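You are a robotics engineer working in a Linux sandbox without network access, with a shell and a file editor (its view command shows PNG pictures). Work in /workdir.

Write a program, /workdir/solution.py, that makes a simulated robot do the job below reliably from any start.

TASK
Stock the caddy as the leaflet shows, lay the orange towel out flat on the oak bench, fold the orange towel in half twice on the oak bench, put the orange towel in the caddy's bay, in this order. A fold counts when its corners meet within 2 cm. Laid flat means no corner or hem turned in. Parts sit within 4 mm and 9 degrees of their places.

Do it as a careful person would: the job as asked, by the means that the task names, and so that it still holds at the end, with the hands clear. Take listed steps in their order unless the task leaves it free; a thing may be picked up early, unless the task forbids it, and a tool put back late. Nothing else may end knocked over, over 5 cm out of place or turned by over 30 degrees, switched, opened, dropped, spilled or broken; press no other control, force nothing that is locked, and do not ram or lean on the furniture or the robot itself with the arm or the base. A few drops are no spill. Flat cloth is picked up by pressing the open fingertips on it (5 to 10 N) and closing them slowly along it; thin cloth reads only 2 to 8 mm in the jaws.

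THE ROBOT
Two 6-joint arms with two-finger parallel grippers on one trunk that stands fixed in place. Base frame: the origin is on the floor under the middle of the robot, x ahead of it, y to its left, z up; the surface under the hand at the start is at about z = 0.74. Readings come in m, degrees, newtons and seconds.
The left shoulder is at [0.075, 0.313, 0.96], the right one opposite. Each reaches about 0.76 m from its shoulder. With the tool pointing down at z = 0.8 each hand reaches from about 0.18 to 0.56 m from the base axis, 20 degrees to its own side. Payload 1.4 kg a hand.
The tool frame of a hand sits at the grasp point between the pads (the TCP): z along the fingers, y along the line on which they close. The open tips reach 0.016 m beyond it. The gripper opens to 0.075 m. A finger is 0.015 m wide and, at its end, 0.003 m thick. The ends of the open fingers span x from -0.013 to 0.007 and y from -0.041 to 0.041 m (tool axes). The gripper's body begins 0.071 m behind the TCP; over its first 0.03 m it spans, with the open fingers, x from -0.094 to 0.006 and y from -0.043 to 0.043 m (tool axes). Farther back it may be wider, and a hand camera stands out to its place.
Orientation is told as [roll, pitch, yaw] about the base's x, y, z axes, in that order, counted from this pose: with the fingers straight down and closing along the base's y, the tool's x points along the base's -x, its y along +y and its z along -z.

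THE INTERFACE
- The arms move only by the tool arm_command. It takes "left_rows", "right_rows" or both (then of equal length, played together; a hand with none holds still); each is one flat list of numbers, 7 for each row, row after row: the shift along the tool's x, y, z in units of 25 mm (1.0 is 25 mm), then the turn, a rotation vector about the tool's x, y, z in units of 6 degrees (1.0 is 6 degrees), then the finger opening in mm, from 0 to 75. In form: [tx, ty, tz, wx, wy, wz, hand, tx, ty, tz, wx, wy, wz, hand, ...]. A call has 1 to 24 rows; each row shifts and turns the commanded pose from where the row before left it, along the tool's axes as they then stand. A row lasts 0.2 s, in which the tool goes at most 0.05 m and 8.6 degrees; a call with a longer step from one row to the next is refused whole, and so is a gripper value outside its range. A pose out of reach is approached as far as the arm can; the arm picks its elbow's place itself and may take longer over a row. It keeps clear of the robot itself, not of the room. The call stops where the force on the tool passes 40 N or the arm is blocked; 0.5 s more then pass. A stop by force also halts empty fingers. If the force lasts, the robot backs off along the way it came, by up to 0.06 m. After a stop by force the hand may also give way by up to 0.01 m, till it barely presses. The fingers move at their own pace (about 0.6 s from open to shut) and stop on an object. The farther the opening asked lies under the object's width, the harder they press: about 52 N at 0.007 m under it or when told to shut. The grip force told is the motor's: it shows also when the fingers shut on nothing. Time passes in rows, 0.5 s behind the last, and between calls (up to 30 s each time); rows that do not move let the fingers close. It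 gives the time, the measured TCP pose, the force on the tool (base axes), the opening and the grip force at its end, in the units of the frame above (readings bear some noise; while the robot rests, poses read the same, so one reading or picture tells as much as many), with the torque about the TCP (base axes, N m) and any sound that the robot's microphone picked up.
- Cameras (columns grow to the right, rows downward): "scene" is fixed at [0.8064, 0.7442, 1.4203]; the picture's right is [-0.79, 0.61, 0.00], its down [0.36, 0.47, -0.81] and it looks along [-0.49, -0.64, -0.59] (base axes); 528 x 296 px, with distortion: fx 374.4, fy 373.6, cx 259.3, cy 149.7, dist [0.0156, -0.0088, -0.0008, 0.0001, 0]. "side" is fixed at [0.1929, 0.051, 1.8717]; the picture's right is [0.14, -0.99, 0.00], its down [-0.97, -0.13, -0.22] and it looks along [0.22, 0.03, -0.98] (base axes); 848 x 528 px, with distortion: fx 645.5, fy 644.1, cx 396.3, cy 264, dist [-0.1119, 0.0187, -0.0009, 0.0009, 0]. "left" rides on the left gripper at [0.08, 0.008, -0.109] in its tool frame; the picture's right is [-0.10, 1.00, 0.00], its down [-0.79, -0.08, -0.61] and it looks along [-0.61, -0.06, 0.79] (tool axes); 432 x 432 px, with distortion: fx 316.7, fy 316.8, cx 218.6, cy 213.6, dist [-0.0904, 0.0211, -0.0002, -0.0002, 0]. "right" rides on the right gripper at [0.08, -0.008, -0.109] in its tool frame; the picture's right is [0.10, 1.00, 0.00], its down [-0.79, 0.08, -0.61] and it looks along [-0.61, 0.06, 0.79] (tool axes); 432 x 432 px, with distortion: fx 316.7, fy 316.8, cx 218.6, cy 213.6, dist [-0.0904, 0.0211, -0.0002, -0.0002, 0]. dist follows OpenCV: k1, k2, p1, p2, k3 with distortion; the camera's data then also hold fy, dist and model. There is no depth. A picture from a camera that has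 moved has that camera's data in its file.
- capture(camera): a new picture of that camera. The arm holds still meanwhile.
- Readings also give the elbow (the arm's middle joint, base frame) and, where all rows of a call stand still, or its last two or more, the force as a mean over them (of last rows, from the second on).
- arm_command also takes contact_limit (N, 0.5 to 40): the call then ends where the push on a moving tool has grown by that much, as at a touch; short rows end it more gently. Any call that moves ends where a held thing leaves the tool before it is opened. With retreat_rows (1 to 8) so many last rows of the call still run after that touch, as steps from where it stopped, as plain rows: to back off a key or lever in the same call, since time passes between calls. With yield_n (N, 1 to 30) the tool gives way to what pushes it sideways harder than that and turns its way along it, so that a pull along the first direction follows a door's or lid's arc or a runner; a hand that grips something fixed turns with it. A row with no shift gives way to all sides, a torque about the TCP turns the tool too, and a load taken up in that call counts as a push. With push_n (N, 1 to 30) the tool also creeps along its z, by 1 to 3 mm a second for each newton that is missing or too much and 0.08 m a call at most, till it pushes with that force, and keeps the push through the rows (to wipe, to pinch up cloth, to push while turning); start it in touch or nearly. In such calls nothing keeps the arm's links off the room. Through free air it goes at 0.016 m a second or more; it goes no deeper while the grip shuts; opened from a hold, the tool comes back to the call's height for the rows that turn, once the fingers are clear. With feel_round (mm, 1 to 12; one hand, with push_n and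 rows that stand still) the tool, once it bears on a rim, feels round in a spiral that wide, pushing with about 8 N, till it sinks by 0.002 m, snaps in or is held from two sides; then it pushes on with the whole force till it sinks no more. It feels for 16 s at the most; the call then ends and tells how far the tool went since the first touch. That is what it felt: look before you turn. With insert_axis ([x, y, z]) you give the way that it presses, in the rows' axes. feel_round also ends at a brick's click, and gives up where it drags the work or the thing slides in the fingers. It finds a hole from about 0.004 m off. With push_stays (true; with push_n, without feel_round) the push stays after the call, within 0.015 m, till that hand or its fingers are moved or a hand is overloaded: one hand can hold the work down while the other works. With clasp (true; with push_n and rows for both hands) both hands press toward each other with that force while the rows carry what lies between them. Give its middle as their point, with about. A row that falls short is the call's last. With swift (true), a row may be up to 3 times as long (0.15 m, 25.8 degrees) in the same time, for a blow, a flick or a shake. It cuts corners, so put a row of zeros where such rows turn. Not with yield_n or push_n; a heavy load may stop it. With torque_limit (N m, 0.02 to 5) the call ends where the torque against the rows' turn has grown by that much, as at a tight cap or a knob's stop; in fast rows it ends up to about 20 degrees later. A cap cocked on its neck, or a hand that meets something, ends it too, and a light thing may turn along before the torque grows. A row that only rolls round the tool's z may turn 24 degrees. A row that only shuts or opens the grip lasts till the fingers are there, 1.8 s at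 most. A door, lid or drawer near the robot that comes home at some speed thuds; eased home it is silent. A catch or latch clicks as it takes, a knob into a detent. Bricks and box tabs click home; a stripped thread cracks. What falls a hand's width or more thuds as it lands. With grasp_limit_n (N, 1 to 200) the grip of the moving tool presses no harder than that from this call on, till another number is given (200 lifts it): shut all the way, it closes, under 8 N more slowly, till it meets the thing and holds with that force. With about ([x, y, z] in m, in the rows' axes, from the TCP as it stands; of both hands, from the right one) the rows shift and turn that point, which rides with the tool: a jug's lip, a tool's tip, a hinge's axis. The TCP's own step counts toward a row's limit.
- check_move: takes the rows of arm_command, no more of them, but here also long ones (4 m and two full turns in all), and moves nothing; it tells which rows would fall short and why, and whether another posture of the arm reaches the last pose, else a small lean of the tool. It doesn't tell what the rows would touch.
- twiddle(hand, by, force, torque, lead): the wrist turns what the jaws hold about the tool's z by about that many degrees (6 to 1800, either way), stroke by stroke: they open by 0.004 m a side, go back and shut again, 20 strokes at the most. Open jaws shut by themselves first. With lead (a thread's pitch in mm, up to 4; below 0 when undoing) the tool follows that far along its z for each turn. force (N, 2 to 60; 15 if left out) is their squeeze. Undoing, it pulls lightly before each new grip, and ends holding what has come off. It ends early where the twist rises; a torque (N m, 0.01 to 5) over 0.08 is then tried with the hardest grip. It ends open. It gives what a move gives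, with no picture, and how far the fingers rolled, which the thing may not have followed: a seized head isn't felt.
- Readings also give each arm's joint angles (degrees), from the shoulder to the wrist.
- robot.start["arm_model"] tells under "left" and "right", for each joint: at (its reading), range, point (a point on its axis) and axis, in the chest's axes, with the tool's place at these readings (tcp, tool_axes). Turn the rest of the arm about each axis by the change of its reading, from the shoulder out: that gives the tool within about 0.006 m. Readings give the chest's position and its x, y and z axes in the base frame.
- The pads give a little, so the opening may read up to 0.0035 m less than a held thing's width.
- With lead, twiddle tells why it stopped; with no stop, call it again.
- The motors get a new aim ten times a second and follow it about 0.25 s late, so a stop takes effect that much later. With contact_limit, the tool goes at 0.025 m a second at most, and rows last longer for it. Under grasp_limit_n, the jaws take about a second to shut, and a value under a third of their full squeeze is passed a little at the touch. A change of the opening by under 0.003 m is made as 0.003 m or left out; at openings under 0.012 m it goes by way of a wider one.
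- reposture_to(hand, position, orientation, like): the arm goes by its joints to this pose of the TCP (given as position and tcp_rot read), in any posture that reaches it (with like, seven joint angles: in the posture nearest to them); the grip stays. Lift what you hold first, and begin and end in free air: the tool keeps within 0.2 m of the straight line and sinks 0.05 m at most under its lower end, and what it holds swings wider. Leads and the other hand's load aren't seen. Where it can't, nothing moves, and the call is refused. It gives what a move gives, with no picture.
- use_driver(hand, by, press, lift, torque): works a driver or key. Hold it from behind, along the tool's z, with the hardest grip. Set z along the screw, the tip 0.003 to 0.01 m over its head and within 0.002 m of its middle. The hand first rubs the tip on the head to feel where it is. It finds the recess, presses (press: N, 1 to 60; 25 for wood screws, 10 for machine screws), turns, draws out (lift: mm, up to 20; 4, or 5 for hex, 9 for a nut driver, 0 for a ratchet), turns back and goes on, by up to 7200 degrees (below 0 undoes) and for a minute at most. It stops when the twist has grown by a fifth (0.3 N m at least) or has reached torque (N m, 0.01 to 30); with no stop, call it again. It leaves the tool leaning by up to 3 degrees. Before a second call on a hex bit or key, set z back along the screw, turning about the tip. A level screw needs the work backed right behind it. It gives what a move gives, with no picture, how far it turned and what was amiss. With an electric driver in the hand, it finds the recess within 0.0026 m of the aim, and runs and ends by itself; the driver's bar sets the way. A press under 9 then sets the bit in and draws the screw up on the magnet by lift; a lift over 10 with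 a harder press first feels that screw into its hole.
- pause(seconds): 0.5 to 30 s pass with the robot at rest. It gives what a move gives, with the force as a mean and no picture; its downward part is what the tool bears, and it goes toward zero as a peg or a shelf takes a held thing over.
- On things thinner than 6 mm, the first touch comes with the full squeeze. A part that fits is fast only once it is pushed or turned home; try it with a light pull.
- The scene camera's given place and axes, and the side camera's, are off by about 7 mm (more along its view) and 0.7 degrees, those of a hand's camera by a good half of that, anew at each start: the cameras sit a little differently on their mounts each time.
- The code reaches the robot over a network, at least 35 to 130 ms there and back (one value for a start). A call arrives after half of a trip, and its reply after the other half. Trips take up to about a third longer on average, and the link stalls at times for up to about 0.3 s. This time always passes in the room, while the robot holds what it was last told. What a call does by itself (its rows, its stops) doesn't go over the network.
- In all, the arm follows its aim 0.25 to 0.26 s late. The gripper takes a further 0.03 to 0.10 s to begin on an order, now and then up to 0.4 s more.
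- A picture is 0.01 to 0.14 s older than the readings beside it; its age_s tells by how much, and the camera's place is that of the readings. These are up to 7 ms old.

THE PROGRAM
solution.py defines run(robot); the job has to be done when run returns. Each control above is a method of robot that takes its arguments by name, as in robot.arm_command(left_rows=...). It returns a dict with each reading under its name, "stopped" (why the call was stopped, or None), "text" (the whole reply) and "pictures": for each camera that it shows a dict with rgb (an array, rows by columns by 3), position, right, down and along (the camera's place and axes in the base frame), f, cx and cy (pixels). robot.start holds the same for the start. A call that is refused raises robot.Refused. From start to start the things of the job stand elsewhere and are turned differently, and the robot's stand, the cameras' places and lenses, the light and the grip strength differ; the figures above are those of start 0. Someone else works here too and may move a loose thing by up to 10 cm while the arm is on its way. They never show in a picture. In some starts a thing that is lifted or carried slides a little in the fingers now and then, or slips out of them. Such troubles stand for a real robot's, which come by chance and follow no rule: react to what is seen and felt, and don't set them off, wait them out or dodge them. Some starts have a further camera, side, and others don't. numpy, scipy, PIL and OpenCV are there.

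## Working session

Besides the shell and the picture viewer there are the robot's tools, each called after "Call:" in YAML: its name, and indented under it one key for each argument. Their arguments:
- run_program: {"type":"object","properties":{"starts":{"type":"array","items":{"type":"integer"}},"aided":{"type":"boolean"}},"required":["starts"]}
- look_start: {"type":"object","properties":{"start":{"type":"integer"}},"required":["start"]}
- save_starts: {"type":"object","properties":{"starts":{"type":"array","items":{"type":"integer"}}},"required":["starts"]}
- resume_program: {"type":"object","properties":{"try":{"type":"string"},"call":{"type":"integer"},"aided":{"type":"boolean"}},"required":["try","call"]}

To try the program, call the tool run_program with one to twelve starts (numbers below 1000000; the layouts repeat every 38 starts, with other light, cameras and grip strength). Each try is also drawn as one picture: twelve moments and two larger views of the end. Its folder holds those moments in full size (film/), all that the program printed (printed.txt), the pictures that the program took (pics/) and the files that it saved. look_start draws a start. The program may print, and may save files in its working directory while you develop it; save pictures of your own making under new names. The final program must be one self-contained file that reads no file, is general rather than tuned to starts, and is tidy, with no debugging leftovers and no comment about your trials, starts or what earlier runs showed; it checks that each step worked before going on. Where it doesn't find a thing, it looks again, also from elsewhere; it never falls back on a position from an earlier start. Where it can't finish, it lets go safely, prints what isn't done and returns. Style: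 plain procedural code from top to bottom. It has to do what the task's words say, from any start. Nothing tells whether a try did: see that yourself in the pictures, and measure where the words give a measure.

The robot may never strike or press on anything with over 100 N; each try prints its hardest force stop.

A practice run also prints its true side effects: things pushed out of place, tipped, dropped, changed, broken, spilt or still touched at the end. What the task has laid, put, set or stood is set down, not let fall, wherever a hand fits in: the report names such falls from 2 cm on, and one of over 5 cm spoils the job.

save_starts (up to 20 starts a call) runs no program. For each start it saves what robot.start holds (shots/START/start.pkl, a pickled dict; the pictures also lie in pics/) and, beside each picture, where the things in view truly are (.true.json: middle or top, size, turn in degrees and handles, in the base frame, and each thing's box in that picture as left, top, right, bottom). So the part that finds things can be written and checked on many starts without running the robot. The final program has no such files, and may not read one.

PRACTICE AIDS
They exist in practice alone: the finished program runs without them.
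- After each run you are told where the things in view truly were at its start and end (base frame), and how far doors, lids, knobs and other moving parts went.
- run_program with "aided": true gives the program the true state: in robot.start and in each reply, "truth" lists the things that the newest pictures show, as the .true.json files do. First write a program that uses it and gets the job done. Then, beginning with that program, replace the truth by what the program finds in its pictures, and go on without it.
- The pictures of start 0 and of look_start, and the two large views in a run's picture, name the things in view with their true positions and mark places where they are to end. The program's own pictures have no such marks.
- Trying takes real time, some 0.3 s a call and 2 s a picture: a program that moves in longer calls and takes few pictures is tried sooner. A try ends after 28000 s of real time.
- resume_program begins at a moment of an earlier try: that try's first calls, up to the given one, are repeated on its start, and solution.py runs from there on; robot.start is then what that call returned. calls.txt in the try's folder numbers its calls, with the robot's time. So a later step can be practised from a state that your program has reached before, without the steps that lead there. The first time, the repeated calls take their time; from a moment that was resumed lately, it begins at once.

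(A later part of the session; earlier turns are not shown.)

```bash
cd /workdir && sed -n 520,973p src/towel.py
```

```text
            slide_tray(max(places, key=lambda at: min(gap_to_box(dict(tray, at=at), TRAY_HALF, TRAY_TOP, patch_points(*wider)).min(), 0.045)))
            merit, *patch = best_patch()
    log('patch', merit, patch)  #dev
    return patch


# ---------------------------------------------------------------- laying flat
# Two corners are pinched, and the towel is hung from them, drawn taut and led down a slope, so that its free end lands
# first. From a heap that leaves a hem straight, and hung by a whole hem the towel lies flat.

CORNER_PINCHES = ((0.05, 0.008), (0.06, 0.012), (0.07, 0.014))
LEAST_SPAN = 0.2
TIME_ALLOWED = 7500


def slope_to(middle, way):
    """The points of the slope on which a hanging towel is laid on the patch, clear of the leaflet and of the bench's edge."""
    top, foot = -0.19, 0.135
    if way[0] > 0.7:
        top = max(top, 0.235 - middle[0])
    if way[0] < -0.7:
        top = next((along for along in np.arange(top, -0.12, 0.005) if gaps(np.array([middle + along * way + side * cross(UP, way) for side in (-0.15, 0.15)]),
                                                                          ("bench", "towel", "tray", "caddy") + SUPPLIES).min() > 0.015), -0.12)
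        foot = min(top + 0.325, middle[0] - max(state["front"] + 0.035, 0.25))
    return [middle + top * way + 0.337 * UP] + [middle + (top + part * (foot - top)) * way + (0.29 - 0.285 * part) * UP for part in (0, 0.25, 0.55, 0.88, 1)]


def plan_hanging(cloth, a, b, ahead, opening, margin):
    """The holds at these two corners, after their merit, and the way that the towel is then laid."""
    plans = [(-math.inf, None, None)]
    for corners, way in (({"left": b, "right": a}, ahead), ({"left": a, "right": b}, -ahead)):
        yaw = bearing(corners["left"] - corners["right"]) - 90
        if abs(wrap(yaw - bearing(ahead))) < 115:
            merit, holds = best_station({hand: hold_options(hand, pinch_places(cloth, corners[hand], yaw - 12 * side, opening, margin), 15, LOW_TILTS, opening)
                                         for hand, side in SIDES.items()})
            across = max(-side * holds[hand][1] for hand, side in SIDES.items())
            plans.append((merit - 0.01 * abs(wrap(yaw - bearing(ahead))) - 100 * max(0.0, across - 0.18), holds, way))
    return max(plans, key=lambda plan: plan[0])


def hang_and_lay(holds, way, middle, ahead, opening):
    """Hangs the towel from the holds and lays it on the patch, the held hem facing that way."""
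    chord, start = (holds["left"] - holds["right"])[:3], (holds["left"] + holds["right"])[:3] / 2
    span, turn = np.linalg.norm(chord), wrap(bearing(ahead) + 90 - bearing(chord))
    turns = {hand: np.clip(wrap(hold[3] + turn - bearing(ahead)), -50, 50) + bearing(ahead) - hold[3] for hand, hold in holds.items()}
    slope, left = slope_to(middle, way), cross(UP, ahead)

    def pair(point, width, part=1.0):
        return station({hand: np.array([*(point + side * width / 2 * heading(bearing(chord) + part * turn)), holds[hand][3] + part * turns[hand], 25, 0]) for hand, side in SIDES.items()})

    pivot = np.array([0.42, 0.6 * middle[1], CLOTH_Z])
    done = carry([pair(start + min(1.0, 2 * part) * (pivot - start) + height * UP, span - 0.01 * part, part)
                  for part, height in ((0.0, 0.06), (0.25, 0.16), (0.5, 0.23), (0.75, 0.28), (1.0, 0.31))] + [pair(slope[0], span - 0.01)], EMPTY, 0.02)
    snap('hung', ('scene',))  #dev
    if done:
        top = pair(slope[0], span + 0.02)
        for wanted in np.arange(span, 0.45, 0.012):
            lead([{hand: shifted(top[hand], side * (wanted - span - 0.02) / 2 * left) for hand, side in SIDES.items()}], touching=True)
            taut = np.linalg.norm((hold_now("left") - hold_now("right"))[:3])
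            log('span', round(wanted, 3), round(taut, 4), width_now('left'), width_now('right'))  #dev
            if wanted - taut > 0.011 or not has_cloth(holds, EMPTY):
                break
        snap('taut', ('scene',))  #dev
        done = carry([pair(point, min(taut, SIDE)) for point in slope[1:]], -1, 0.02)
        snap('lain', ('scene',))  #dev
    if done:
        release({hand: side * left for hand, side in SIDES.items()}, opening, 0.022, way)
    else:
        put_down(holds)
    note_towel(middle, ahead)


def on_caddy(points):
    return gap_to_box(state["things"]["caddy"], CADDY_HALF, CADDY_TOP, points).min() < 0


def draw_out(cloth, facing, middle, opening, margin):
    """One hand takes the corner that faces this way and draws the towel out long across the patch. False if it catches nothing."""
    plans = []
    for turn in (0, 90, 180, 270):
        corner = cloth["outline"][np.argmax(cloth["outline"] @ heading(facing + turn))]
        corner = corner + (CADDY_FLOOR - BENCH_Z) * UP * on_caddy(corner[None])
        for hand in OTHER:
            merit, hold = hold_options(hand, pinch_places(cloth, corner, bearing(corner - ARM_BASE[hand]), opening, margin), 15, LOW_TILTS, opening)[0]
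            plans.append((min(merit, 0.1 * merit) - 0.01 * turn, hand, hold))
    _, hand, hold = max(plans, key=lambda plan: plan[0])
    log('draw out', hand, hold.round(3))  #dev
    if not pinch({hand: hold}, opening, 8, np.zeros(3), THINNEST):
        return False
    way = heading(90 * SIDES[hand])
    points = [np.minimum(point, [1, 0.19 if hand == "right" else 1, 2]) for point in slope_to(np.array([0.42, *middle[1:]]), way)]
    slope = [np.array([*point, bearing(point - ARM_BASE[hand]), 20, 0]) for point in points]
    lifted = [shifted(hold, part * (slope[0] - hold)[:3] * [1, 1, 0] + height * UP) for part, height in ((0, 0.08), (0.1, 0.22), (0.3, 0.32))]
    if carry([station({hand: step}) for step in lifted + slope], EMPTY, 0.02):
        release({hand: way}, opening)
    else:
        put_down([hand])
    note_towel(middle)
    return True


def corner_pairs(cloth, facing, shunned):
    """Pairs of corners to hang the towel by, after their faults: whole hems, best the far one, and the outermost corners to each side.

    Those that face the shunned way are the worse by its length."""
    pairs = [(fault + np.interp(cross(unit(b - a), UP)[0], (-1, 0, 1), (2, 4, 0)), a, b) for fault, a, b in whole_hems(cloth)]
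    points = np.array([corner["at"] for corner in corners_of(cloth)] if len(corners_of(cloth)) > 2 else cloth["outline"])
    for quarter in range(4):
        ends = [points[np.argmax(points @ np.array([heading(facing + 90 * quarter + side) for side in (-wide, wide)]).T, axis=0)] for wide in (45, 65, 85)]
        pairs += [(11 + 2 * quarter, a, b) for a, b in ends if np.linalg.norm(b - a) > LEAST_SPAN][:1]
    return sorted(((fault + np.linalg.norm(shunned) * (cross(unit(b - a), UP) @ unit(shunned) > 0.7), a, b) for fault, a, b in pairs), key=lambda pair: pair[0])


def plan_laying(cloth, facing, shunned, missed, ahead, opening, margin):
    """The best holds to hang the towel by, and the way to lay it, or None if the hands can't well take any. Pairs that were missed come last."""
    plans = []
    for fault, a, b in corner_pairs(cloth, facing, shunned):
        fault += 4 * sum(np.linalg.norm((a + b) / 2 - place) < 0.04 for place in missed[1:])
        if not plans or 0.3 * GOOD - fault > max(plan[0] for plan in plans):
            merit, holds, way = plan_hanging(cloth, a, b, ahead, opening, margin)
            plans += [(min(merit, 0.3 * merit) - fault, holds, way)] * bool(merit > -5)
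            log('pair', round(fault, 1), a[:2].round(3), b[:2].round(3), round(merit, 1), holds and {h[0]: v[[0, 1, 3, 4]].round(3).tolist() for h, v in holds.items()})  #dev
    return max(plans, key=lambda plan: plan[0], default=(0, None, None))[1:]


def is_ready(cloth, middle, ahead, passes):
    """Whether the towel lies flat on its patch, with room round it to be folded. Less is asked with each pass that was made."""
    planned, room = (gaps(points, ("bench", "towel", "leaflet")).min() for points in (patch_points(middle, ahead), cloth["outline"]))
    log('room', round(planned, 3), round(room, 3), round(cloth["outline"][:, 0].min() - state["front"], 3))  #dev
    return (is_flat(cloth) and cloth["area"] > (1.008 - 0.003 * passes) * SIDE ** 2 and np.linalg.norm(cloth["middle"] - middle) < 0.04
            and room > min(planned - 0.01, 0.024) - 0.002 * passes and cloth["outline"][:, 0].min() > state["front"] - 0.012 - 0.002 * passes
            and all(room_for(hand, hold, PINCHES[1]["opening"]) > 0 for hand, hold in far_holds(cloth, PINCHES[1]).items()))


def pinch_top_layer(hand, hold):
    """Pinches the upper of two layers alone: wider where the jaws catch nothing, narrower where they catch both. Gives what pinch gives."""
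    opening = 0.04
    for _ in range(4):
        felt = pinch({hand: hold}, opening, 7, np.zeros(3), THINNEST)
        log('top layer', hand, opening, width_now(hand))  #dev
        if felt and width_now(hand) < 0.0058:
            return felt
        if felt:
            log('THICK')  #dev
            release({hand: np.zeros(3)}, opening)
        opening += -0.005 if felt else 0.004
    return {}


def open_strip(cloth, middle, ahead):
    """Hangs the once folded towel by the near corners of its top layer alone, and lays it on the patch."""
    box, felt = box_of(cloth), {}
    first = int(np.argmin(box[:, 0] + np.roll(box[:, 0], -1)))
    merit, holds, way = plan_hanging(cloth, box[first], box[(first + 1) % 4], ahead, 0.044, 0.014)
    log('open strip', round(merit, 1), holds)  #dev
    for hand, hold in holds.items() if merit > -5 else ():
        felt.update(pinch_top_layer(hand, hold))
        if hand not in felt:
            break
    if len(felt) == 2:
        snap('pinched', ('scene',))  #dev
        hang_and_lay(felt, way, middle, ahead, 0.05)
    elif felt:
        release({hand: np.zeros(3) for hand in felt}, 0.044)


def time_left():
    """The part of the time allowed that is left."""
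    return max(0.0, 1 - state["reply"]["time"] / TIME_ALLOWED)


def lay_flat(middle, ahead):
    """Spreads the towel on the patch. Gives it as it is then seen, or None. The hem last held is shunned, the more so the less it has helped."""
    missed, held, opened, area, stalls = [], np.zeros(3), -9, 0.0, 0
    for count in range(20):
        cloth = see_towel()
        if not cloth or is_ready(cloth, middle, ahead, count):
            return cloth
        if not time_left():
            break
        if not missed:
            stalls, area = (stalls + 1) * (cloth["area"] < min(area + 0.06 * SIDE ** 2, 0.9 * SIDE ** 2)), cloth["area"]
        if count > opened + 2 and shows_as(cloth, (0.13, 0.28), (0.2, 0.35), 0.9, 0.035):
            open_strip(cloth, middle, ahead)
            missed, held, opened = [], np.zeros(3), count
            continue
        opening, margin = CORNER_PINCHES[len(missed) % 3]
        holds, way = plan_laying(cloth, 15 + 90 * (count - len(missed)), (6 + 8 * stalls) * held, missed, ahead, opening, margin)
        if not holds or len(missed) > 3 or cloth["area"] < 0.32 * SIDE ** 2:
            missed, held = [] if draw_out(cloth, 225 + 90 * (count - len(missed)), middle, opening, margin) else missed + [cloth["middle"]], np.zeros(3)
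        elif felt := pinch(holds, opening, 8, np.zeros(3), THINNEST):
            snap('pinched', ('scene',))  #dev
            hang_and_lay(felt, way, middle, ahead, 0.05)
            missed, held = [], way
        else:
            missed.append((holds["left"] + holds["right"])[:3] / 2)
    return None


# ---------------------------------------------------------------- folding
# A hem is pinched across, with the outer finger on the bench just beyond it, so that only a curl stands in the jaws.
# It is carried over in an arc, and the hand leans on to lay that curl out flat.

PLY = 0.006
# The three legs of a hem's way: rows of the part of the way and the height above its end.
ARC = (((0.14, 0.045), (0.37, 0.08), (0.63, 0.08), (0.84, 0.05)), ((0.97, 0.012),), ((1.0, 0.0),))
# By the number of layers: the opening, the push, how far beyond the hem the outer fingertip stands and how much lower than the inner one,
# how far the hand leans over as it closes and as it lays the hem down, and the least that the shut jaws read when they hold all the layers.
PINCHES = {1: {"opening": 0.048, "push": 7, "beyond": 0.005, "step": 0.0035, "scoop": 0, "lean": 35, "least": THINNEST},
           2: {"opening": 0.054, "push": 12, "beyond": 0.006, "step": 0.0075, "scoop": 0, "lean": 12, "least": 0.0035},
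           4: {"opening": 0.074, "push": 11, "beyond": 0.008, "step": 0.013, "scoop": 32, "lean": 0, "least": 0.0116}}


def leaning(yaw, way, angle):
    """The lean that lays the hand over toward the way."""
    return -angle * float(heading(yaw + 90) @ way)


def edge_options(hand, cloth, points, outward, twists, how):
    """Holds across the towel's edge at one of these points and with one of these twists, the first liked best."""
    opening, places = how["opening"], []
    for rank, point in enumerate(points):
        edge = point + np.clip(depth_in(cloth, [point])[0], -0.01, 0.01) * outward
        for order, twist in enumerate(twists):
            out = heading(bearing(outward) + twist)
            middle = np.array([*(edge + (how["beyond"] / (out @ outward) - opening / 2) * out)[:2], BENCH_Z + how["step"] / 2])
            places += [(0.8 * rank + 0.6 * order, middle, yaw, leaning(yaw, out, math.degrees(how["step"] / opening))) for yaw in wrap(bearing(out) + np.array([-90, 90]))]
    options = hold_options(hand, places, 10, LOW_TILTS, opening, how["push"])
    return sorted(((merit - 0.15 * (how["scoop"] - scoop_for(hand, hold, opening, how["push"], -outward, how["scoop"])), hold) for merit, hold in options), key=lambda option: -option[0])


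def pinch_hem(holds, inward, how):
    return pinch(holds, how["opening"], how["push"], inward, how["least"], how["scoop"])


def mirrored(vector, way):
    return vector - 2 * (vector @ way) * way


def arc(holds, ends, way, lean, parts):
    """The stations on which the hands carry a hem over to the ends, turning and leaning with it."""
    stations = []
    for part, height in parts:
        wishes = {}
        for hand, hold in holds.items():
            yaw = hold[3] + part * wrap(bearing(mirrored(heading(hold[3]), way)) - hold[3])
            wishes[hand] = np.array([*(hold[:3] + part * (ends[hand] - hold[:3]) + height * UP), yaw, min(hold[4], 20), leaning(yaw, way, lean * part)])
        stations.append(station(wishes))
    return stations


def edges_at(corner, outward, aside, farther=False):
    """Stretches of the two edges that meet in this corner, rows of two ends and the way outward. Those farther off, if asked for, come first."""
    near = [(corner - 0.008 * aside, corner - 0.05 * aside, outward), (corner - 0.006 * outward, corner - 0.036 * outward, aside)]
    across = corner - (SIDE / 2 + 0.003) * aside
    return [(corner - 0.05 * aside, corner - 0.12 * aside, outward), (across - 0.006 * outward, across - 0.036 * outward, -aside)] * farther + near


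def lay_hem(holds, ends, way, how, edges):
    """Carries the held hem to lie at the ends, and lets go of it. Twice on the way each hand looks at the edges that it is to meet, and follows them.

    Gives how far these had moved, or None if the hem was lost."""
    moved = {hand: np.zeros(3) for hand in holds}
    for parts, step, most in zip(ARC, (0.015, 0.01, 0.006), (0.04, 0.008, 0)):
        stations = arc(holds, {hand: end + moved[hand] for hand, end in ends.items()}, way, how["lean"], parts)
        if not carry(stations, 0.6 * how["least"], step):
            return put_down(holds)
        for hand in holds if most else ():
            view, change = look(hand), np.zeros(3)
            for start, end, outward in edges[hand]:
                change += edge_shift(view, start + moved[hand] + change, end + moved[hand] + change, outward) * outward
            moved[hand] += np.clip(change, -most, most)
        if most: snap('over' if most > 0.02 else 'low', ('scene',))  #dev
    for hand, hold in stations[-1].items():
        settle(hand, hold_pose(off_trunk(hand, hold))[0], 0.002)
        log('down', hand, np.round(hold_now(hand), 4), np.round(hold, 4), moved[hand].round(4))  #dev
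    snap('down', ('scene',))  #dev
    release({hand: way for hand in holds}, how["opening"] + 0.012, 0.03, rise=0.006 * (len(holds) > 1))
    return moved


def sides_of(cloth):
    """Of the flat towel, for each hand: the near corner, the far corner and the way outward to that side; and the way from far to near."""
    box = box_of(cloth)
    near, far = (dict(zip(("right", "left"), sorted(part, key=lambda corner: corner[1]))) for part in np.split(box[np.argsort(box[:, 0])], 2))
    return near, far, {hand: unit(far[hand] - far[OTHER[hand]]) for hand in far}, unit(sum(near.values()) - sum(far.values()))


def far_holds(cloth, how):
    """The holds across the far corners of the flat towel."""
    _, far, outward, way = sides_of(cloth)
    merit, holds = best_station({hand: edge_options(hand, cloth, far[hand] - np.outer((0.01, 0.025, 0.045), outward[hand]), -way, side * np.array([45, 37, 55, 30]), how)
                                 for hand, side in SIDES.items()})
    log('far', round(merit, 1), holds)  #dev
    return holds


def fold_once(cloth, misses):
    """Both hands take the far corners and lay them on the near ones. Gives where these then lie, or None.

    The top layer is laid a little to the right: it is the inner one of the second fold, and then comes out longer on the left.
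    A thick curl in the left jaws opens out to the left, which is allowed for."""
    near, far, outward, way = sides_of(cloth)
    how = dict(PINCHES[1], opening=PINCHES[1]["opening"] + 0.006 * misses)
    log('fold1')  #dev
    holds = pinch_hem(far_holds(cloth, how), way, how)
    if not holds:
        return None
    log('holds', holds); snap('1pinched', ('scene',))  #dev
    curl = 0.007 * (width_now("left") > 0.0031)
    aims = {"left": 0.004 * way + (0.004 + curl) * outward["right"], "right": 0.010 * way + (0.010 + curl) * outward["right"]}
    ends = {hand: np.append((near[hand] + mirrored(hold[:3] - far[hand], way) + aims[hand])[:2], hold[2] + 2 * PLY) for hand, hold in holds.items()}
    note_towel(cloth["middle"] + SIDE / 4 * way, way, (SIDE / 4, SIDE / 2))
    moved = lay_hem(holds, ends, way, how, {hand: edges_at(corner, way, outward[hand]) for hand, corner in near.items()})
    return moved and {hand: corner + moved[hand] - 0.002 * (way + outward[hand]) for hand, corner in near.items()}


def fold_again(cloth, corners, misses):
    """One hand takes the strip's left end, near its loose corners, and lays these on the corners at its right end.

    Gives the outer corner of the lower half, in a list, or None."""
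    (taken, (_, leftward)), (met, ways) = corner_of(cloth, heading(180)), corner_of(cloth, heading(-90))
    way, near, plans = unit(met - taken), ways[1], []
    (upper, _), (lower, outer) = bounds(corners["left"], ways), bounds(corners["right"], ways)
    how = dict(PINCHES[2], opening=PINCHES[2]["opening"] + 0.006 * misses)
    for hand in OTHER:
        merit, hold = edge_options(hand, cloth, taken - np.outer((0.042, 0.06, 0.078), near), leftward, (0, -12, 12), how)[0]
        ends = [(cost, met + mirrored(hold[:3] - taken, way) + 0.025 * UP, hold[3], leaning(hold[3], way, lean)) for cost, lean in ((0, how["lean"]), (1, 0))]
        plans.append((min(merit, hold_options(hand, ends, 10, LOW_TILTS)[0][0]) + 2 * (hand == "left"), hand, hold))
    log('fold2', how['opening'], [(round(p[0], 1), p[1], p[2].round(3)) for p in plans])  #dev
    _, hand, hold = max(plans, key=lambda plan: plan[0])
    park(OTHER[hand])
    holds = pinch_hem({hand: hold}, way, how)
    if not holds:
        return None
    log('holds', holds); snap('2pinched', ('scene',))  #dev
    note_towel(cloth["middle"] + SIDE / 4 * way, way, (SIDE / 4, SIDE / 4))
    state["hems"], outer[2] = way, BENCH_Z + PLY
    end = lower + mirrored(holds[hand][:3] - upper, way) - 0.003 * way
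    moved = lay_hem(holds, {hand: np.append(end[:2], holds[hand][2] + 4 * PLY)}, way, how, {hand: edges_at(outer, way, near, True)})
    return moved and [outer + moved[hand] - 0.002 * (way + near)]


# ---------------------------------------------------------------- stowing
# The folded towel is pinched across the side where its four hems lie, so that none of them can slide. It hangs from there,
# is carried over the supplies and led down a ramp into the bay, so that its last fold lands first.

HANGING = 0.16
RAMP = ((0.0, 0.19), (-0.08, 0.17), (-0.085, 0.135), (-0.04, 0.085), (0.005, 0.04), (0.02, 0.024))


def bay_middle():
    caddy = state["things"]["caddy"]
    return np.array([*(caddy["at"] + caddy["axes"][:, :2] @ BAY_MIDDLE[:2])[:2], CADDY_FLOOR])


def hem_options(cloth):
    """The right hand's holds across the four hems of the folded towel, and the way that these face."""
    corner, (outward, near) = corner_of(cloth, state["hems"])
    return edge_options("right", cloth, [corner - 0.078 * near], outward, (0,), PINCHES[4]), outward


def shove(cloth):
    """Sets the open fingers on the folded towel and slides it to the left, away from the supplies."""
    start, shift = np.array([*cloth["middle"][:2], BENCH_Z + PINCHES[4]["step"]]), 0.09 * heading(90)
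    options = [(hand, np.array([*start, yaw, tilt, 0])) for yaw in (0, -20, 20, -40, 40) for tilt in sorted(LOW_TILTS, key=abs) for hand in ("right", "left")]
    hand, hold = best_of(options, lambda option: (ease(option[0], shifted(option[1], part * shift), 0.07) for part in (0, 1)))[1]
    log('shove', hand, hold.round(3))  #dev
    park(OTHER[hand])
    if touch_down(hand, hold, 0.07, 5):
        rub({hand: [shifted(hold_now(hand), part * shift) for part in np.linspace(0, 1, 16)[1:]]}, 5)
        note_towel(start + shift, half=(SIDE / 4, SIDE / 4))
    lead([{hand: above(hold_now(hand), 0.05)}], 0.008)


def ramp_into_bay(hold, turn, way, aside):
    """The holds on the ramp, after their merit. Each keeps the tilt with which the towel was taken as far as the arm's reach lets it."""
    merits, ramp = [], []
    for ahead, height in RAMP:
        steps = [np.array([*(bay_middle() + ahead * way + aside * cross(UP, way) + height * UP), hold[3] + turn, hold[4] + more, 0]) for more in (0, 6, -6, 12, -12, 21, 30)]
        merit, step = best_of(steps, lambda step: [min(GOOD, merit + 2, 4 * merit + 2) - (0.06 + 0.003 / height) * abs(step[4] - hold[4])
                                                   for merit in [ease("right", step, PINCHES[4]["opening"] if height < 0.03 else 0.04)]])
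        merits.append(merit)
        ramp.append(step)
    return min(merits), ramp


def plan_stowing(cloth):
    """The right hand's way with the folded towel: the holds from its hems up, those on the ramp, and the way that the hems face now and then."""
    (options, outward), along, plans = hem_options(cloth), bearing(state["things"]["caddy"]["axes"][:, 0]), []
    for merit, hold in options:
        lifted = [shifted(hold, height * UP - back * outward) * [1, 1, 1, 1, 1, 0] for back, height in ((0.03, 0.08), (0.05, 0.17))]
        merit, aside = min(merit, 2 * ease("right", lifted[-1]) + 4), (hold[:3] - box_of(cloth).mean(0)) @ cross(UP, outward)
        for quarter in range(4):
            way = heading(along + 90 * quarter)
            turn = wrap(bearing(way) - bearing(outward))
            if abs(turn) < 120 and merit + GOOD > max((plan[0] for plan in plans), default=-math.inf):
                least, ramp = ramp_into_bay(hold, turn, way, aside)
                plans.append((merit + least - 0.01 * abs(turn) - 2 * (quarter % 2), [hold] + lifted, ramp, way))
    merit, holds, ramp, way = max(plans, key=lambda plan: plan[0])
    log('stow', round(merit, 1), holds[0].round(3), way.round(2), ramp[-1].round(3), [step[4] for step in ramp])  #dev
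    return holds, ramp, outward, way


def over_supplies(start, end):
    """The stations on which the hanging towel passes over the supplies that stand between these two holds."""
    line = np.linspace(start[:2], end[:2], 20)
    tops = [CADDY_FLOOR + HEIGHTS[name] for name in SUPPLIES if np.linalg.norm(line - hole_of(name)[:2], axis=1).min() < 0.125]
    return [station({"right": np.array([*point, max(tops) + HANGING, start[3], start[4], 0])}, (0, -15, 15, -30, 30, -50, 50)) for point in line[[0, 10, 19]]] if tops else []


def stow(cloth, misses):
    """The right hand carries the twice folded towel into the caddy's bay. False if it doesn't catch all the layers."""
    (hold, *lifted), ramp, outward, way = plan_stowing(cloth)
    least = PINCHES[2]["least"]
    park("left")
    if not pinch_hem({"right": hold}, -outward, dict(PINCHES[4], least=PINCHES[4]["least"] - 0.0004 * misses)):
        return False
    snap('3pinched', ('scene',))  #dev
    done = carry([{"right": step} for step in lifted], least)
    snap('3up', ('scene',))  #dev
    done = done and carry(over_supplies(lifted[-1], ramp[0]) + [{"right": ramp[0]}], least, 0.02)
    if done and carry([{"right": step} for step in ramp[1:]], least, 0.01):
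        snap('3down', ('scene',))  #dev
        release({"right": way}, PINCHES[4]["opening"])
        note_towel(bay_middle(), way, (SIDE / 4, SIDE / 4))
        state["hems"] = way
    else:
        put_down(["right"])
    return True


def see_stowed():
    """The towel as the right hand sees it in the bay, or None."""
    park("left")
    state["grip"]["right"] = 75.0
    views = [look_at("right", bay_middle(), turn, tilt, 0.33) for turn, tilt in ((0, -15), (-50, -10), (50, -10))]
    return cloth_map([view for view in views if view], bay_middle(), CADDY_FLOOR + 2 * PLY) if any(views) else None


def in_bay(cloth):
    reach = np.abs(((cloth["outline"] - bay_middle()) @ state["things"]["caddy"]["axes"])[:, :2]).max(0)
    log('bay', (reach - BAY_HALF).round(3))  #dev
    return (reach < BAY_HALF + 0.006).all()


def is_strip(cloth):
    """Whether the towel shows as folded in half, corner on corner."""
    return shows_as(cloth, (0.144, SIDE - 0.017), (0.168, SIDE + 0.022)) and not creased(cloth, 0.026)


def is_packet(cloth):
    """Whether the towel shows as folded in half twice, corner on corner."""
    return shows_as(cloth, 0.135, 0.185) and not creased(cloth, 0.034)
```

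```bash
cd /workdir && cat lib2.py && grep -n "COLOURS" -A14 src/see.py | head -50 && grep -n "front" src/survey.py src/stock.py && cat t87.py
```

```text
import pickle
src=''.join(open(f).read() for f in ('src/kin.py','src/cam.py','src/see.py','prof.py','src/see2.py','src/cal.py','src/bench.py','src/move.py','src/survey.py','src/stock.py'))
import os
if os.path.exists('src/towel.py'): src+=open('src/towel.py').read()
open('/tmp/all.py','w').write(src)
exec(compile(src,'/tmp/all.py','exec'))
from dv import *
NM=dict(blue='blue screen spray',red='red air blower',white='white swab tube',yellow='yellow key brush',green='green gel tub',purple='purple lube bottle',pink='pink keycap puller',caddy='grey cleaning caddy',towel='orange towel',tray='beige supplies tray')
np.set_printoptions(suppress=True,linewidth=200,legacy='1.25')
def log(*a): pass
def truth_of(t): return ''
def load(run):
    D=L(run); state.clear(); state.update(D['state']); return D['log']
def vw(e):
    v=dict(e,rgb=pic(e)); balance(v,state['gains'][e['hand']]); state['unknowns']=dict(e['unknowns']); state['things']=dict(e['things']); place_view(v); return v
def tr(e,n): return next((t for t in e['truth'] or [] if t['name']==NM[n]),None)
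def draw(v,things,z=2):
    im=cv2.resize(np.clip(v['colour']*(0.6+0.4*v['clear'][...,None]),0,255).astype(np.uint8),None,fx=z,fy=z,interpolation=cv2.INTER_CUBIC)
    for t in things:
        own=(ring_edges() if t['name']=='caddy' else supply_edges(t,v['t']))[0]
        for o,c in ((own,(255,0,255)),(t.get('edges',[own[:0]])[0],(0,255,0))):
            for q in project(v,t['at']+o@t['axes'].T): cv2.circle(im,(int((q[0]+.5)*z*4-2),int((q[1]+.5)*z*4-2)),3,c,-1,cv2.LINE_AA,2)
    return im
7:COLOURS = {"blue": (100, 121, 90, 255, 35, 255), "red": (178.5, 7, 135, 255, 35, 255),
8-           "yellow": (17, 33, 170, 255, 60, 255), "green": (40, 85, 90, 255, 30, 255),
9-           "purple": (123, 152, 75, 255, 30, 255), "pink": (156, 178.5, 85, 255, 55, 255),
10-           "teal": (50, 104, 14, 88, 55, 255), "white": (0, 180, 0, 54, 125, 255),
11-           "black": (0, 180, 0, 255, 0, 66), "oak": (12, 19, 95, 150, 90, 255),
12-           "beige": (13, 23, 58, 93, 70, 255), "paper": (0, 180, 0, 57, 100, 255)}
13-
14-
15-def oak_gains(pictures):
16-    """Channel gains that give the oak in these pictures the standard tint."""
17-    pixels = np.concatenate([p[:int(0.4 * len(p)):3, ::3].reshape(-1, 3) for p in pictures])
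18-    hue, saturation, value = cv2.cvtColor(pixels[None], cv2.COLOR_RGB2HSV)[0].T
19-    oak = pixels[(hue >= 11) & (hue <= 22) & (saturation > 80) & (saturation < 165) & (value > 100) & (value < 250)].astype(float)
20-    if len(oak) < 200:
21-        return np.ones(3)
--
43:        h0, h1, s0, s1, v0, v1 = COLOURS[colour]
44-        hue, saturation, value = np.moveaxis(view["hsv"], -1, 0)
45-        tinted = (hue >= h0) & (hue <= h1) if h0 < h1 else (hue >= h0) | (hue <= h1)
46-        mask = tinted & (saturation >= s0) & (saturation <= s1) & (value >= v0) & (np.minimum(value, 255) <= v1)
47-        view["masks"][colour] = mask.astype(np.float32)
48-    return view["masks"][colour]
49-
50-
51-# ---------------------------------------------------------------- shapes of the things
52-# Each supply is a turned shape: rows of height, radius (mm) and the colour of the band that ends there.
53-
54-PROFILES = {
src/survey.py:169:    """Finds the leaflet, the tray, the bench's front edge and the heap of the towel."""
src/survey.py:174:    state["front"] = find_front_edge(views)
src/survey.py:175:    state["left end"] = find_left_end(views, state["front"])
src/stock.py:74:    room = np.minimum(gaps(points + 0.005 * UP, ("bench", name)), 2 * (points[:, 0] - state["front"]))
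import sys,re,glob,json,numpy as np
np.set_printoptions(suppress=True,linewidth=250)
def C(l): return np.array(json.loads(re.search(r'\[\[.*?\]\]',l).group(0)),float)
def V(l): return [np.array(v.split(),float) for v in re.findall(r'\[([-\d. ]+)\]',l)]
S=lambda c:np.linalg.norm(c[:,None,:2]-c[None,:,:2],axis=2).max()
for run in sys.argv[1:]:
  for f in sorted(glob.glob('runs/%s_start*/log.txt'%run)):
    st=None; n=0
    for l in open(f):
        w=l.split()
        if len(w)<4: continue
        if w[2]=='fold2': n=0
        if w[2]=='stow' and l.count('[')>=3: st={}; before=last; o=np.argsort(before[:,2]); hold,way,end=V(l)[:3]; n+=1; fs=0
        elif w[2]=='move' and st is not None: mv=V(l); wd=float(re.findall(r'\] (-?[\d.]+)',l)[-1]); fs+='stopped' in l
        elif w[2]=='closed' and st is not None: closed=V(l)[0]
        elif w[2]=='TOWEL':
            last=C(l)
            if st is not None:
                st[w[3]]=(last[o],mv,wd)
                if w[3]=='end' and '3down' in st:
                    side=np.cross([0,0,1],way)
                    up,m,wd=st['3up']; d,m2,wd2=st['3down']; e=last[o]
                    print(f[5:8],f[14:17],'n%d fs%d'%(n,fs),'%2d>%2d'%(S(before),S(last)),'w%.1f'%wd2,'cl',closed[1:3].round(),'up z',(up[:,2]-m[0][2]*1000+16).round(),'y',(up[:,1]-m[0][1]*1000).round(),'| err',np.array([m2[1]@way,m2[1]@side,m2[1][2]]).round(),'down a',((d-m2[0]*1000)@way).round(),'z',(d[:,2]-746).round(),'| end a',((e-m2[0]*1000)@way).round(),'s',((e-m2[0]*1000)@side).round(), 'b',-(before[o,1]-before[:,1].mean()).round())
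                if w[3] in('end','seen'): st=None
```

```bash
cd /workdir && cat src/stock.py
```

```text
# ---------------------------------------------------------------- stocking the caddy

# Heights above its foot at which each supply may be gripped, the best first.
GRIP_HEIGHTS = {"yellow": (0.058, 0.066, 0.073), "white": (0.066, 0.076, 0.084), "red": (0.056, 0.064), "blue": (0.072, 0.082),
                "pink": (0.048, 0.056), "purple": (0.044, 0.054), "green": (0.044, 0.052, 0.058)}
GRIP_WIDTHS = {"yellow": 0.024, "white": 0.032, "red": 0.05, "blue": 0.036, "pink": 0.021, "purple": 0.027, "green": 0.052}
SOFT, SOFT_GRIP = "red", 25
TILTS = (-20, -10, 0, 10, 20, 30, 40, 50, 56, 61)


def standing(name, foot):
    return {"name": name, "at": np.array(foot, float), "axes": np.eye(3)}


def in_tool(thing, pose):
    return dict(thing, at=(thing["at"] - pose[0]) @ pose[1], axes=pose[1].T @ thing["axes"])


def in_room(held, pose):
    return dict(held, at=pose[0] + pose[1] @ held["at"], axes=pose[1] @ held["axes"])


def open_for(name, spare):
    return min(0.075, 2 * max(r for _, r in ENVELOPES[name]) + spare)


def best_approach(hand, name, foot, tilt, height, spare, strain=0):
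    """The best way for the hand to come to, or leave, the supply standing at foot: merit, pose, and the way back."""
    best, opening = (-1e9, None, None), open_for(name, spare)
    for turn in sorted(range(-105, 106, 15), key=abs):
        yaw = bearing(foot - ARM_BASE[hand]) + turn
        pose = foot + UP * height, tool_axes(yaw, tilt)
        reach = within_reach(hand, pose) + strain
        if reach < 0 or 12 + 4 - 0.03 * abs(turn) < best[0]:
            continue
        gap = clearance(hand, pose, opening, None, (name,))
        for back in (unit(UP - pose[1][:, 2]), UP, -pose[1][:, 2]):
            if 1000 * min(gap, 0.012) + 4 - 0.03 * abs(turn) <= best[0]:
                break
            way_gap = min(clearance(hand, (pose[0] + d * back, pose[1]), opening, None, (name,)) for d in (0.025, 0.05, 0.08))
            way_reach = min(reach, *(within_reach(hand, (pose[0] + way, pose[1])) + strain for way in (0.08 * back, 0.035 * UP)))
            merit = 1000 * min(gap, way_gap, 0.012) + 0.5 * min(way_reach, 8) - 0.03 * abs(turn)
            if way_reach >= 0 and merit > best[0]:
                best = merit, pose, back
    return best


def plan_grip(hand, name, source, target, strain=0):
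    """The tilt and height of grip that suit both ends of a carry: merit, and the approaches at both ends."""
    best = -1e9, None, None
    for tilt in TILTS:
        for rank, height in enumerate(GRIP_HEIGHTS[name]):
            body = gripper_balls(round(1000 * GRIP_WIDTHS[name]))[1]
            own_gap = (gap_to_supply(standing(name, np.zeros(3)), UP * height + body[:, :3] @ tool_axes(0, tilt).T) - body[:, 3]).min()
            eye = UP * height + tool_axes(0, tilt) @ state["mount"][hand][0]
            foot_out_of_sight = tilt - math.degrees(math.atan2(-eye[0] - GRIP_WIDTHS[name] / 2, eye[2] + 0.01)) + 10
            cost = 1.0 * rank + 0.04 * abs(tilt - 15) + 500 * max(0.0, 0.008 - own_gap) + 0.3 * max(0.0, foot_out_of_sight) * (hand == "right")
            if own_gap < 0.002 or 16 - cost < best[0]:
                continue
            there = best_approach(hand, name, target, tilt, height, 0.012, strain)
            here = best_approach(hand, name, source, tilt, height, 0.02, strain) if there[0] - cost > best[0] else there
            if min(here[0], there[0]) - cost > best[0]:
                best = min(here[0], there[0]) - cost, here[1:], there[1:]
                log_plan = (tilt, height, round(here[0], 1), round(there[0], 1), round(own_gap, 4))  #dev
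    log('plan', hand, name, round(best[0], 1), log_plan if best[1] else None)  #dev
    return best


def handover_spots(name):
    """Free places on the bench that both hands reach, the best first."""
    points = MAP_POINTS[::5, ::5].reshape(-1, 3)
    room = np.minimum(gaps(points + 0.005 * UP, ("bench", name)), 2 * (points[:, 0] - state["front"]))
    left, right = (np.linalg.norm((points - ARM_BASE[hand])[:, :2], axis=1) for hand in OTHER)
    merit = np.minimum(room, 0.09) - 0.6 * np.maximum(left - 0.45, 0) - 0.6 * np.maximum(right - 0.42, 0) - np.maximum(0.3 - right, 0) - np.maximum(0.3 - points[:, 0], 0)
    spots = []
    for k in np.argsort(-np.where(room > 0.035, merit, -9))[:200]:
        if room[k] > 0.035 and all(np.linalg.norm(points[k] - other) > 0.07 for other in spots):
            spots.append(points[k])
    return spots[:5]


def see_held(hand, view):
    """Measures how the supply sits in the fingers, where it may have slid down; False if it isn't seen there."""
    held, (p, R) = state["held"][hand], view["tool"]
    expected, best = in_room(held, view["tool"]), None
    log('carried', held["name"], truth_of(expected), 'tool', np.round(np.degrees(rotvec(expected['axes']))[:2]), round(width_now(hand) * 1000, 1))  #dev
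    pivot = cross(R[:, 1], expected["at"] - p)
    ways = np.array([[*(0.0007 * R[:, 0]), 0, 0, 0], [*(0.0007 * R[:, 2]), 0, 0, 0], [*(0.0007 * R[:, 1]), 0, 0, 0],
                     [*(0.008 * pivot), *(0.008 * R[:, 1])], [0, 0, 0, *(0.008 * unit(cross(R[:, 1], expected["axes"][:, 2])))]])
    others = list(state["things"].values())
    for drop in np.arange(0, 0.025, 0.004):
        seen = fit_thing(view, dict(expected, at=expected["at"] - drop * expected["axes"][:, 2]), np.vstack([ways, [*(-0.002 * (drop > 0) * UP), 0, 0, 0]]), others, (5, 3, 2.5))
        merit = seen["match"] - 0.15 * (drop > 0) if seen else 0.0
        if merit > (best[0] if best else 0.3):
            best = merit, seen
    log('held', hand, held["name"], None if best is None else (round(best[1]["match"], 2), np.round((best[1]["at"] - expected["at"]) * 1000, 1)), truth_of(best[1]) if best else '')  #dev
    if best:
        state["held"][hand] = in_tool(dict(held, at=best[1]["at"], axes=best[1]["axes"]), view["tool"])
    return bool(best)


def holding(hand):
    return state["held"][hand] is not None and width_now(hand) > 0.4 * GRIP_WIDTHS[state["held"][hand]["name"]]


def look_closely(hand, name, R):
    """Looks at a supply from the side that the axes R come from. Gives it as seen, or forgets it."""
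    known = state["things"][name]
    middle = known["at"] + 0.6 * HEIGHTS[name] * UP
    turn = wrap(bearing(R[:, 1]) - 90 - bearing(middle - ARM_BASE[hand]))
    for way in ((turn, min(20.0, math.degrees(math.asin(-R[2, 0]))), 0.24), (turn / 2, 5, 0.33), (-50 if turn > 0 else 50, 5, 0.3)):
        view = look_at(hand, middle, *way)
        seen = view and spot(view, name)
        log('pick', name, truth_of(seen) if seen else None)  #dev
        if seen:
            record(view, seen, 0.012)
            update(view)
            return seen
    del state["things"][name]
    return None


def pick(hand, name, approach):
    """Takes the supply up; False if it wasn't where it had been, or wasn't caught."""
    (p, R), back = approach
    was = state["things"][name]["at"]
    state["grip"][hand] = 1000 * open_for(name, 0.02)
    seen = look_closely(hand, name, R)
    if not seen or np.linalg.norm((seen["at"] - was)[:2]) > 0.012:
        return False
    goal = seen["at"] + p - was, R
    if clearance(hand, goal, open_for(name, 0.02), None, (name,)) < 0:
        return False
    travel(hand, (goal[0] + 0.08 * back, R))
    view = look(hand)
    again = spot(view, name)
    if again and np.linalg.norm((again["at"] - seen["at"])[:2]) > 0.012:
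        record(view, again)
        return False
    log('again', name, truth_of(again) if again else None)  #dev
    if again and again["whole"] > 0.6 * seen["whole"]:
        seen, goal = again, (again["at"] + p - was, R)
    slide(hand, goal, 0.016)
    settle(hand, goal[0], 0.0025)
    pose = tool_now(hand)
    if np.linalg.norm(pose[0] - goal[0]) > 0.012:
        slide(hand, (goal[0] + 0.08 * back, R))
        return False
    set_grip([hand], 0.0, grasp_limit_n=SOFT_GRIP if name == SOFT else 200)
    held = in_tool(standing(name, seen["at"]), pose)
    held["at"][1] = 0.0
    if name == "red":
        held["shown to"] = 0.027
    state["held"][hand] = held
    log('gripped', name, width_now(hand))  #dev
    del state["things"][name]
    if holding(hand):
        slide(hand, (tool_now(hand)[0] + 0.03 * UP, R), 0.01)
        if holding(hand):
            see_held(hand, look(hand))
            return True
    state["held"][hand], state["things"][name] = None, standing(name, seen["at"])
    set_grip([hand], open_for(name, 0.02))
    slide(hand, (goal[0] + 0.08 * back, R))
    return False


def carrying_pose(hand, foot, R):
    """The pose near the axes R at which the held supply stands upright with its foot there."""
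    held = state["held"][hand]
    axis = R @ held["axes"][:, 2]
    R = rot(unit(cross(axis, UP)) * math.acos(min(1.0, axis[2]))) @ R
    return foot - R @ held["at"], R


def foot_now(hand):
    return in_room(state["held"][hand], tool_now(hand))["at"]


def let_go(hand, back):
    """Opens the fingers round the supply and draws the hand back."""
    thing = in_room(state["held"][hand], tool_now(hand))
    set_grip([hand], min(0.075, width_now(hand) + 0.006))
    set_grip([hand], open_for(thing["name"], 0.012))
    state["held"][hand] = None
    state["things"][thing["name"]] = upright(thing)
    p, R = tool_now(hand)
    command({hand: straight(hand, (p, R), (p + 0.02 * back, R), 0.007) + straight(hand, (p + 0.02 * back, R), (p + 0.08 * back, R), 0.02)})


def lower(hand, level):
    """Lowers the held supply in small steps till it rests, near that level; False if it meets nothing."""
    owed = 0.0
    while holding(hand) and foot_now(hand)[2] > level - 0.012:
        step = 0.0025 if foot_now(hand)[2] < level + 0.01 else 0.004
        owed = max(0.0, 0.9 * owed + step + nudge(hand, step)[2])
        if owed > (0.0035 if foot_now(hand)[2] < level + 0.009 else 0.009):
            if abs(foot_now(hand)[2] - level) < 0.009:
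                state["touches"][hand].append((joints_now(hand), state["held"][hand]["at"], level))
            return holding(hand)
    return False


def set_down(hand, foot, approach):
    """Stands the held supply on the bench."""
    (_, R), back = approach
    name = state["held"][hand]["name"]
    travel(hand, carrying_pose(hand, foot + 0.03 * UP, R))
    if not holding(hand):
        return False
    see_held(hand, look(hand))
    slide(hand, carrying_pose(hand, foot + 0.011 * UP, R), 0.005)
    lower(hand, foot[2])
    if not holding(hand):
        return False
    log('down', name, np.round((foot_now(hand) - foot) * 1000, 1))  #dev
    let_go(hand, back)
    calibrate(2)
    view = look(hand)
    seen = spot(view, name)
    log('stood', name, truth_of(seen) if seen else None)  #dev
    if seen:
        record(view, seen, 0.0)
    else:
        del state["things"][name]
    return bool(seen)


def steer_in(hand, hole):
    """Steers the held supply's foot down into the hole in small steps; False if it comes to rest on the rim."""
    owed = 0.0
    for count in range(24):
        off = hole - foot_now(hand)
        if off[2] > 0.006 or owed > 0.0045 or not holding(hand):
            break
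        aside = np.clip(off * [1, 1, 0], -0.003, 0.003) * (off[2] < 0.001 and owed < 0.003)
        step = 0.0005 if -0.0055 < off[2] < -0.002 and np.linalg.norm(aside) > 0.0009 and count < 12 else 0.0028
        went = nudge(hand, step, aside)
        owed = max(0.0, 0.9 * owed + step + went[2]) * (off[2] > -0.006)
    log('in', np.round((foot_now(hand) - hole) * 1000, 1), count)  #dev
    return holding(hand) and foot_now(hand)[2] < hole[2] - 0.005


def feel_in(hand, hole):
    """Feels round on the rim with the held supply till it sinks into the hole."""
    play({hand: [STILL + [state["grip"][hand]]]}, push_n=4, feel_round=6, insert_axis=[float(x) for x in -state["aim"][hand][1][2]])
    log('feel', np.round((foot_now(hand) - hole) * 1000, 1), state['reply'][hand + '_contact_force'], state['reply']['stopped'], extra())  #dev
    relax(hand)
    return holding(hand) and foot_now(hand)[2] < hole[2] - 0.005


def sight_hole(hand, on_rim):
    """Looks at the held supply and its ring; gives where the ring is, or None. A supply that rests on the rim has a known height."""
    view, name = look(hand), state["held"][hand]["name"]
    if not on_rim:
        see_held(hand, view)
    carried = state["things"][name] = in_room(state["held"][hand], view["tool"])
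    caddy = spot(view, "caddy")
    del state["things"][name]
    log('hover', name, truth_of(caddy) if caddy else None)  #dev
    if not caddy:
        return None
    record(view, caddy, 0.008)
    hole = hole_of(name, caddy)
    rise = hole[2] - carried["at"][2]
    if on_rim and abs(rise) < 0.005:
        sight = carried["at"] - view["t"]
        state["held"][hand] = in_tool(dict(carried, at=carried["at"] + sight * rise / min(sight[2], -0.1)), view["tool"])
        log('rim', name, round(rise * 1000, 1), np.round((foot_now(hand) - hole) * 1000, 1), true_miss(name))  #dev
    return hole


def insert(hand, approach):
    """Stands the held supply in its ring."""
    (_, R), back = approach
    name = state["held"][hand]["name"]
    planned = hole_of(name)
    travel(hand, carrying_pose(hand, planned + 0.024 * UP, R))
    hole = sight_hole(hand, False) if holding(hand) else None
    if hole is None and holding(hand):
        view = look_at(hand, planned, 0, 15, 0.33)
        caddy = view and spot(view, "caddy")
        if caddy:
            record(view, caddy, 0.008)
        elif not look_for("caddy"):
            return False
        hole = hole_of(name)
        if np.linalg.norm(hole - planned) < 0.012:
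            travel(hand, carrying_pose(hand, hole + 0.024 * UP, R))
    if not holding(hand) or np.linalg.norm(hole - planned) > 0.012:
        return False
    for _ in range(4):
        slide(hand, carrying_pose(hand, hole + 0.012 * UP, R), 0.004)
        if steer_in(hand, hole) or not holding(hand):
            break
        seen = sight_hole(hand, True)
        hole = hole if seen is None else seen
        if name != SOFT and np.linalg.norm((foot_now(hand) - hole)[:2]) < 0.005 and feel_in(hand, hole):
            break
        slide(hand, carrying_pose(hand, hole + 0.022 * UP, R), 0.008)
        seen = sight_hole(hand, False)
        hole = hole if seen is None else seen
    else:
        return False
    lower(hand, CADDY_FLOOR)
    log('floor', name, np.round((foot_now(hand) - hole) * 1000, 1))  #dev
    if not holding(hand):
        return False
    if foot_now(hand)[2] > CADDY_FLOOR + 0.008:
        slide(hand, (tool_now(hand)[0] + 0.04 * UP, tool_now(hand)[1]), 0.006)
        return False
    let_go(hand, back)
    state["stocked"].append(name)
    calibrate(2)
    place_stocked()
    return is_stocked(hand, name)


def is_stocked(hand, name):
    """Checks that the supply stands in its ring."""
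    for turn in (None, 0, 50):
        view = look(hand) if turn is None else look_at(hand, hole_of(name) + 0.02 * UP, turn, 10, 0.27)
        seen = view and spot(view, name, 0.3, False)
        log('left in', name, true_miss(name), seen and (round(seen['match'], 2), round(seen['whole'], 2), np.round((seen["at"] - hole_of(name)) * 1000, 1)))  #dev
        if seen and np.linalg.norm((seen["at"] - hole_of(name))[:2]) < 0.006:
            return True
    state["stocked"].remove(name)
    del state["things"][name]
    return False


def look_for(name):
    """Looks for the caddy or a standing supply over the bench."""
    for outlooks in (OUTLOOKS, MORE_OUTLOOKS):
        for hand in OTHER:
            park(OTHER[hand])
            side = np.sign(ARM_BASE[hand][1])
            for x, y, z, yaw, tilt in outlooks:
                travel(hand, (np.array([x, side * y, z]), tool_axes(side * yaw, tilt)))
                view = look(hand)
                seen = spot(view, name, 0.5)
                if seen:
                    log('found', name, truth_of(seen))  #dev
                    record(view, seen)
                    return True
    return False


def approach_holding(hand, foot):
    """The best way to bring the supply to foot, gripped as it is."""
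    held = state["held"][hand]
    tilt = math.degrees(math.asin(np.clip(-held["axes"][0, 2], -1, 1)))
    return max((best_approach(hand, held["name"], foot, tilt, -held["at"] @ held["axes"][:, 2], 0.012, strain) for strain in (0, 3)), key=lambda way: way[0])


def put_aside(hand):
    """Stands the held supply on a free place of the bench."""
    name = state["held"][hand]["name"]
    ways = [(approach_holding(hand, place), place) for place in handover_spots(name)]
    (merit, *approach), place = max(ways, key=lambda way: way[0][0], default=((-1e9,), None))
    return merit > 0 and set_down(hand, place, approach)


def plan_handover(name, at, hole):
    """A place on the bench to which the left hand can bring the supply and from which the right can stock it."""
    best = -3, None, None, None
    for strain in (0, 3, 6):
        for place in handover_spots(name):
            merit, here, there = plan_grip("left", name, at, place, strain)
            if merit > max(0, best[0] + strain / 2):
                merit = min(merit, plan_grip("right", name, place, hole, strain)[0])
            if merit > max(0, best[0] + strain / 2):
                best = merit - strain / 2, place, here, there
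            if best[0] > 4:
                return best[1:]
    return best[1:]


def stock(name):
    """Brings one supply into its ring, by way of the bench where the right hand doesn't reach it well."""
    handed_over = False
    for _ in range(8):
        if name not in state["things"] and not look_for(name):
            return False
        at, hole = state["things"][name]["at"], hole_of(name) - 0.022 * UP
        must, merit = handed_over or at[1] < -0.2, -1e9
        for strain in (0, 4) if must else (0,) * int(np.linalg.norm((at - ARM_BASE["right"])[:2]) < 0.53):
            if merit < 4:
                merit, here, there = plan_grip("right", name, at, hole, strain)
        if merit > (0 if must else 4):
            park("left")
            if pick("right", name, here):
                for _ in range(3):
                    if insert("right", there):
                        return True
                    if not holding("right"):
                        break
                    merit, *there = approach_holding("right", hole_of(name) - 0.022 * UP)
                    if merit < 2:
                        break
        else:
            park("right")
            place, here, there = plan_handover(name, at, hole)
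            if place is None:
                return False
            handed_over = pick("left", name, here) and set_down("left", place, there)
        for hand in OTHER:
            if holding(hand):
                log('ASIDE', name, hand)  #dev
                put_aside(hand)
            if holding(hand):
                return False
            if state["held"][hand]:
                log('LOST', name, hand, state['reply']['text'][:300])  #dev
                state["held"][hand] = None
                set_grip([hand], 0.075)
    return False
```

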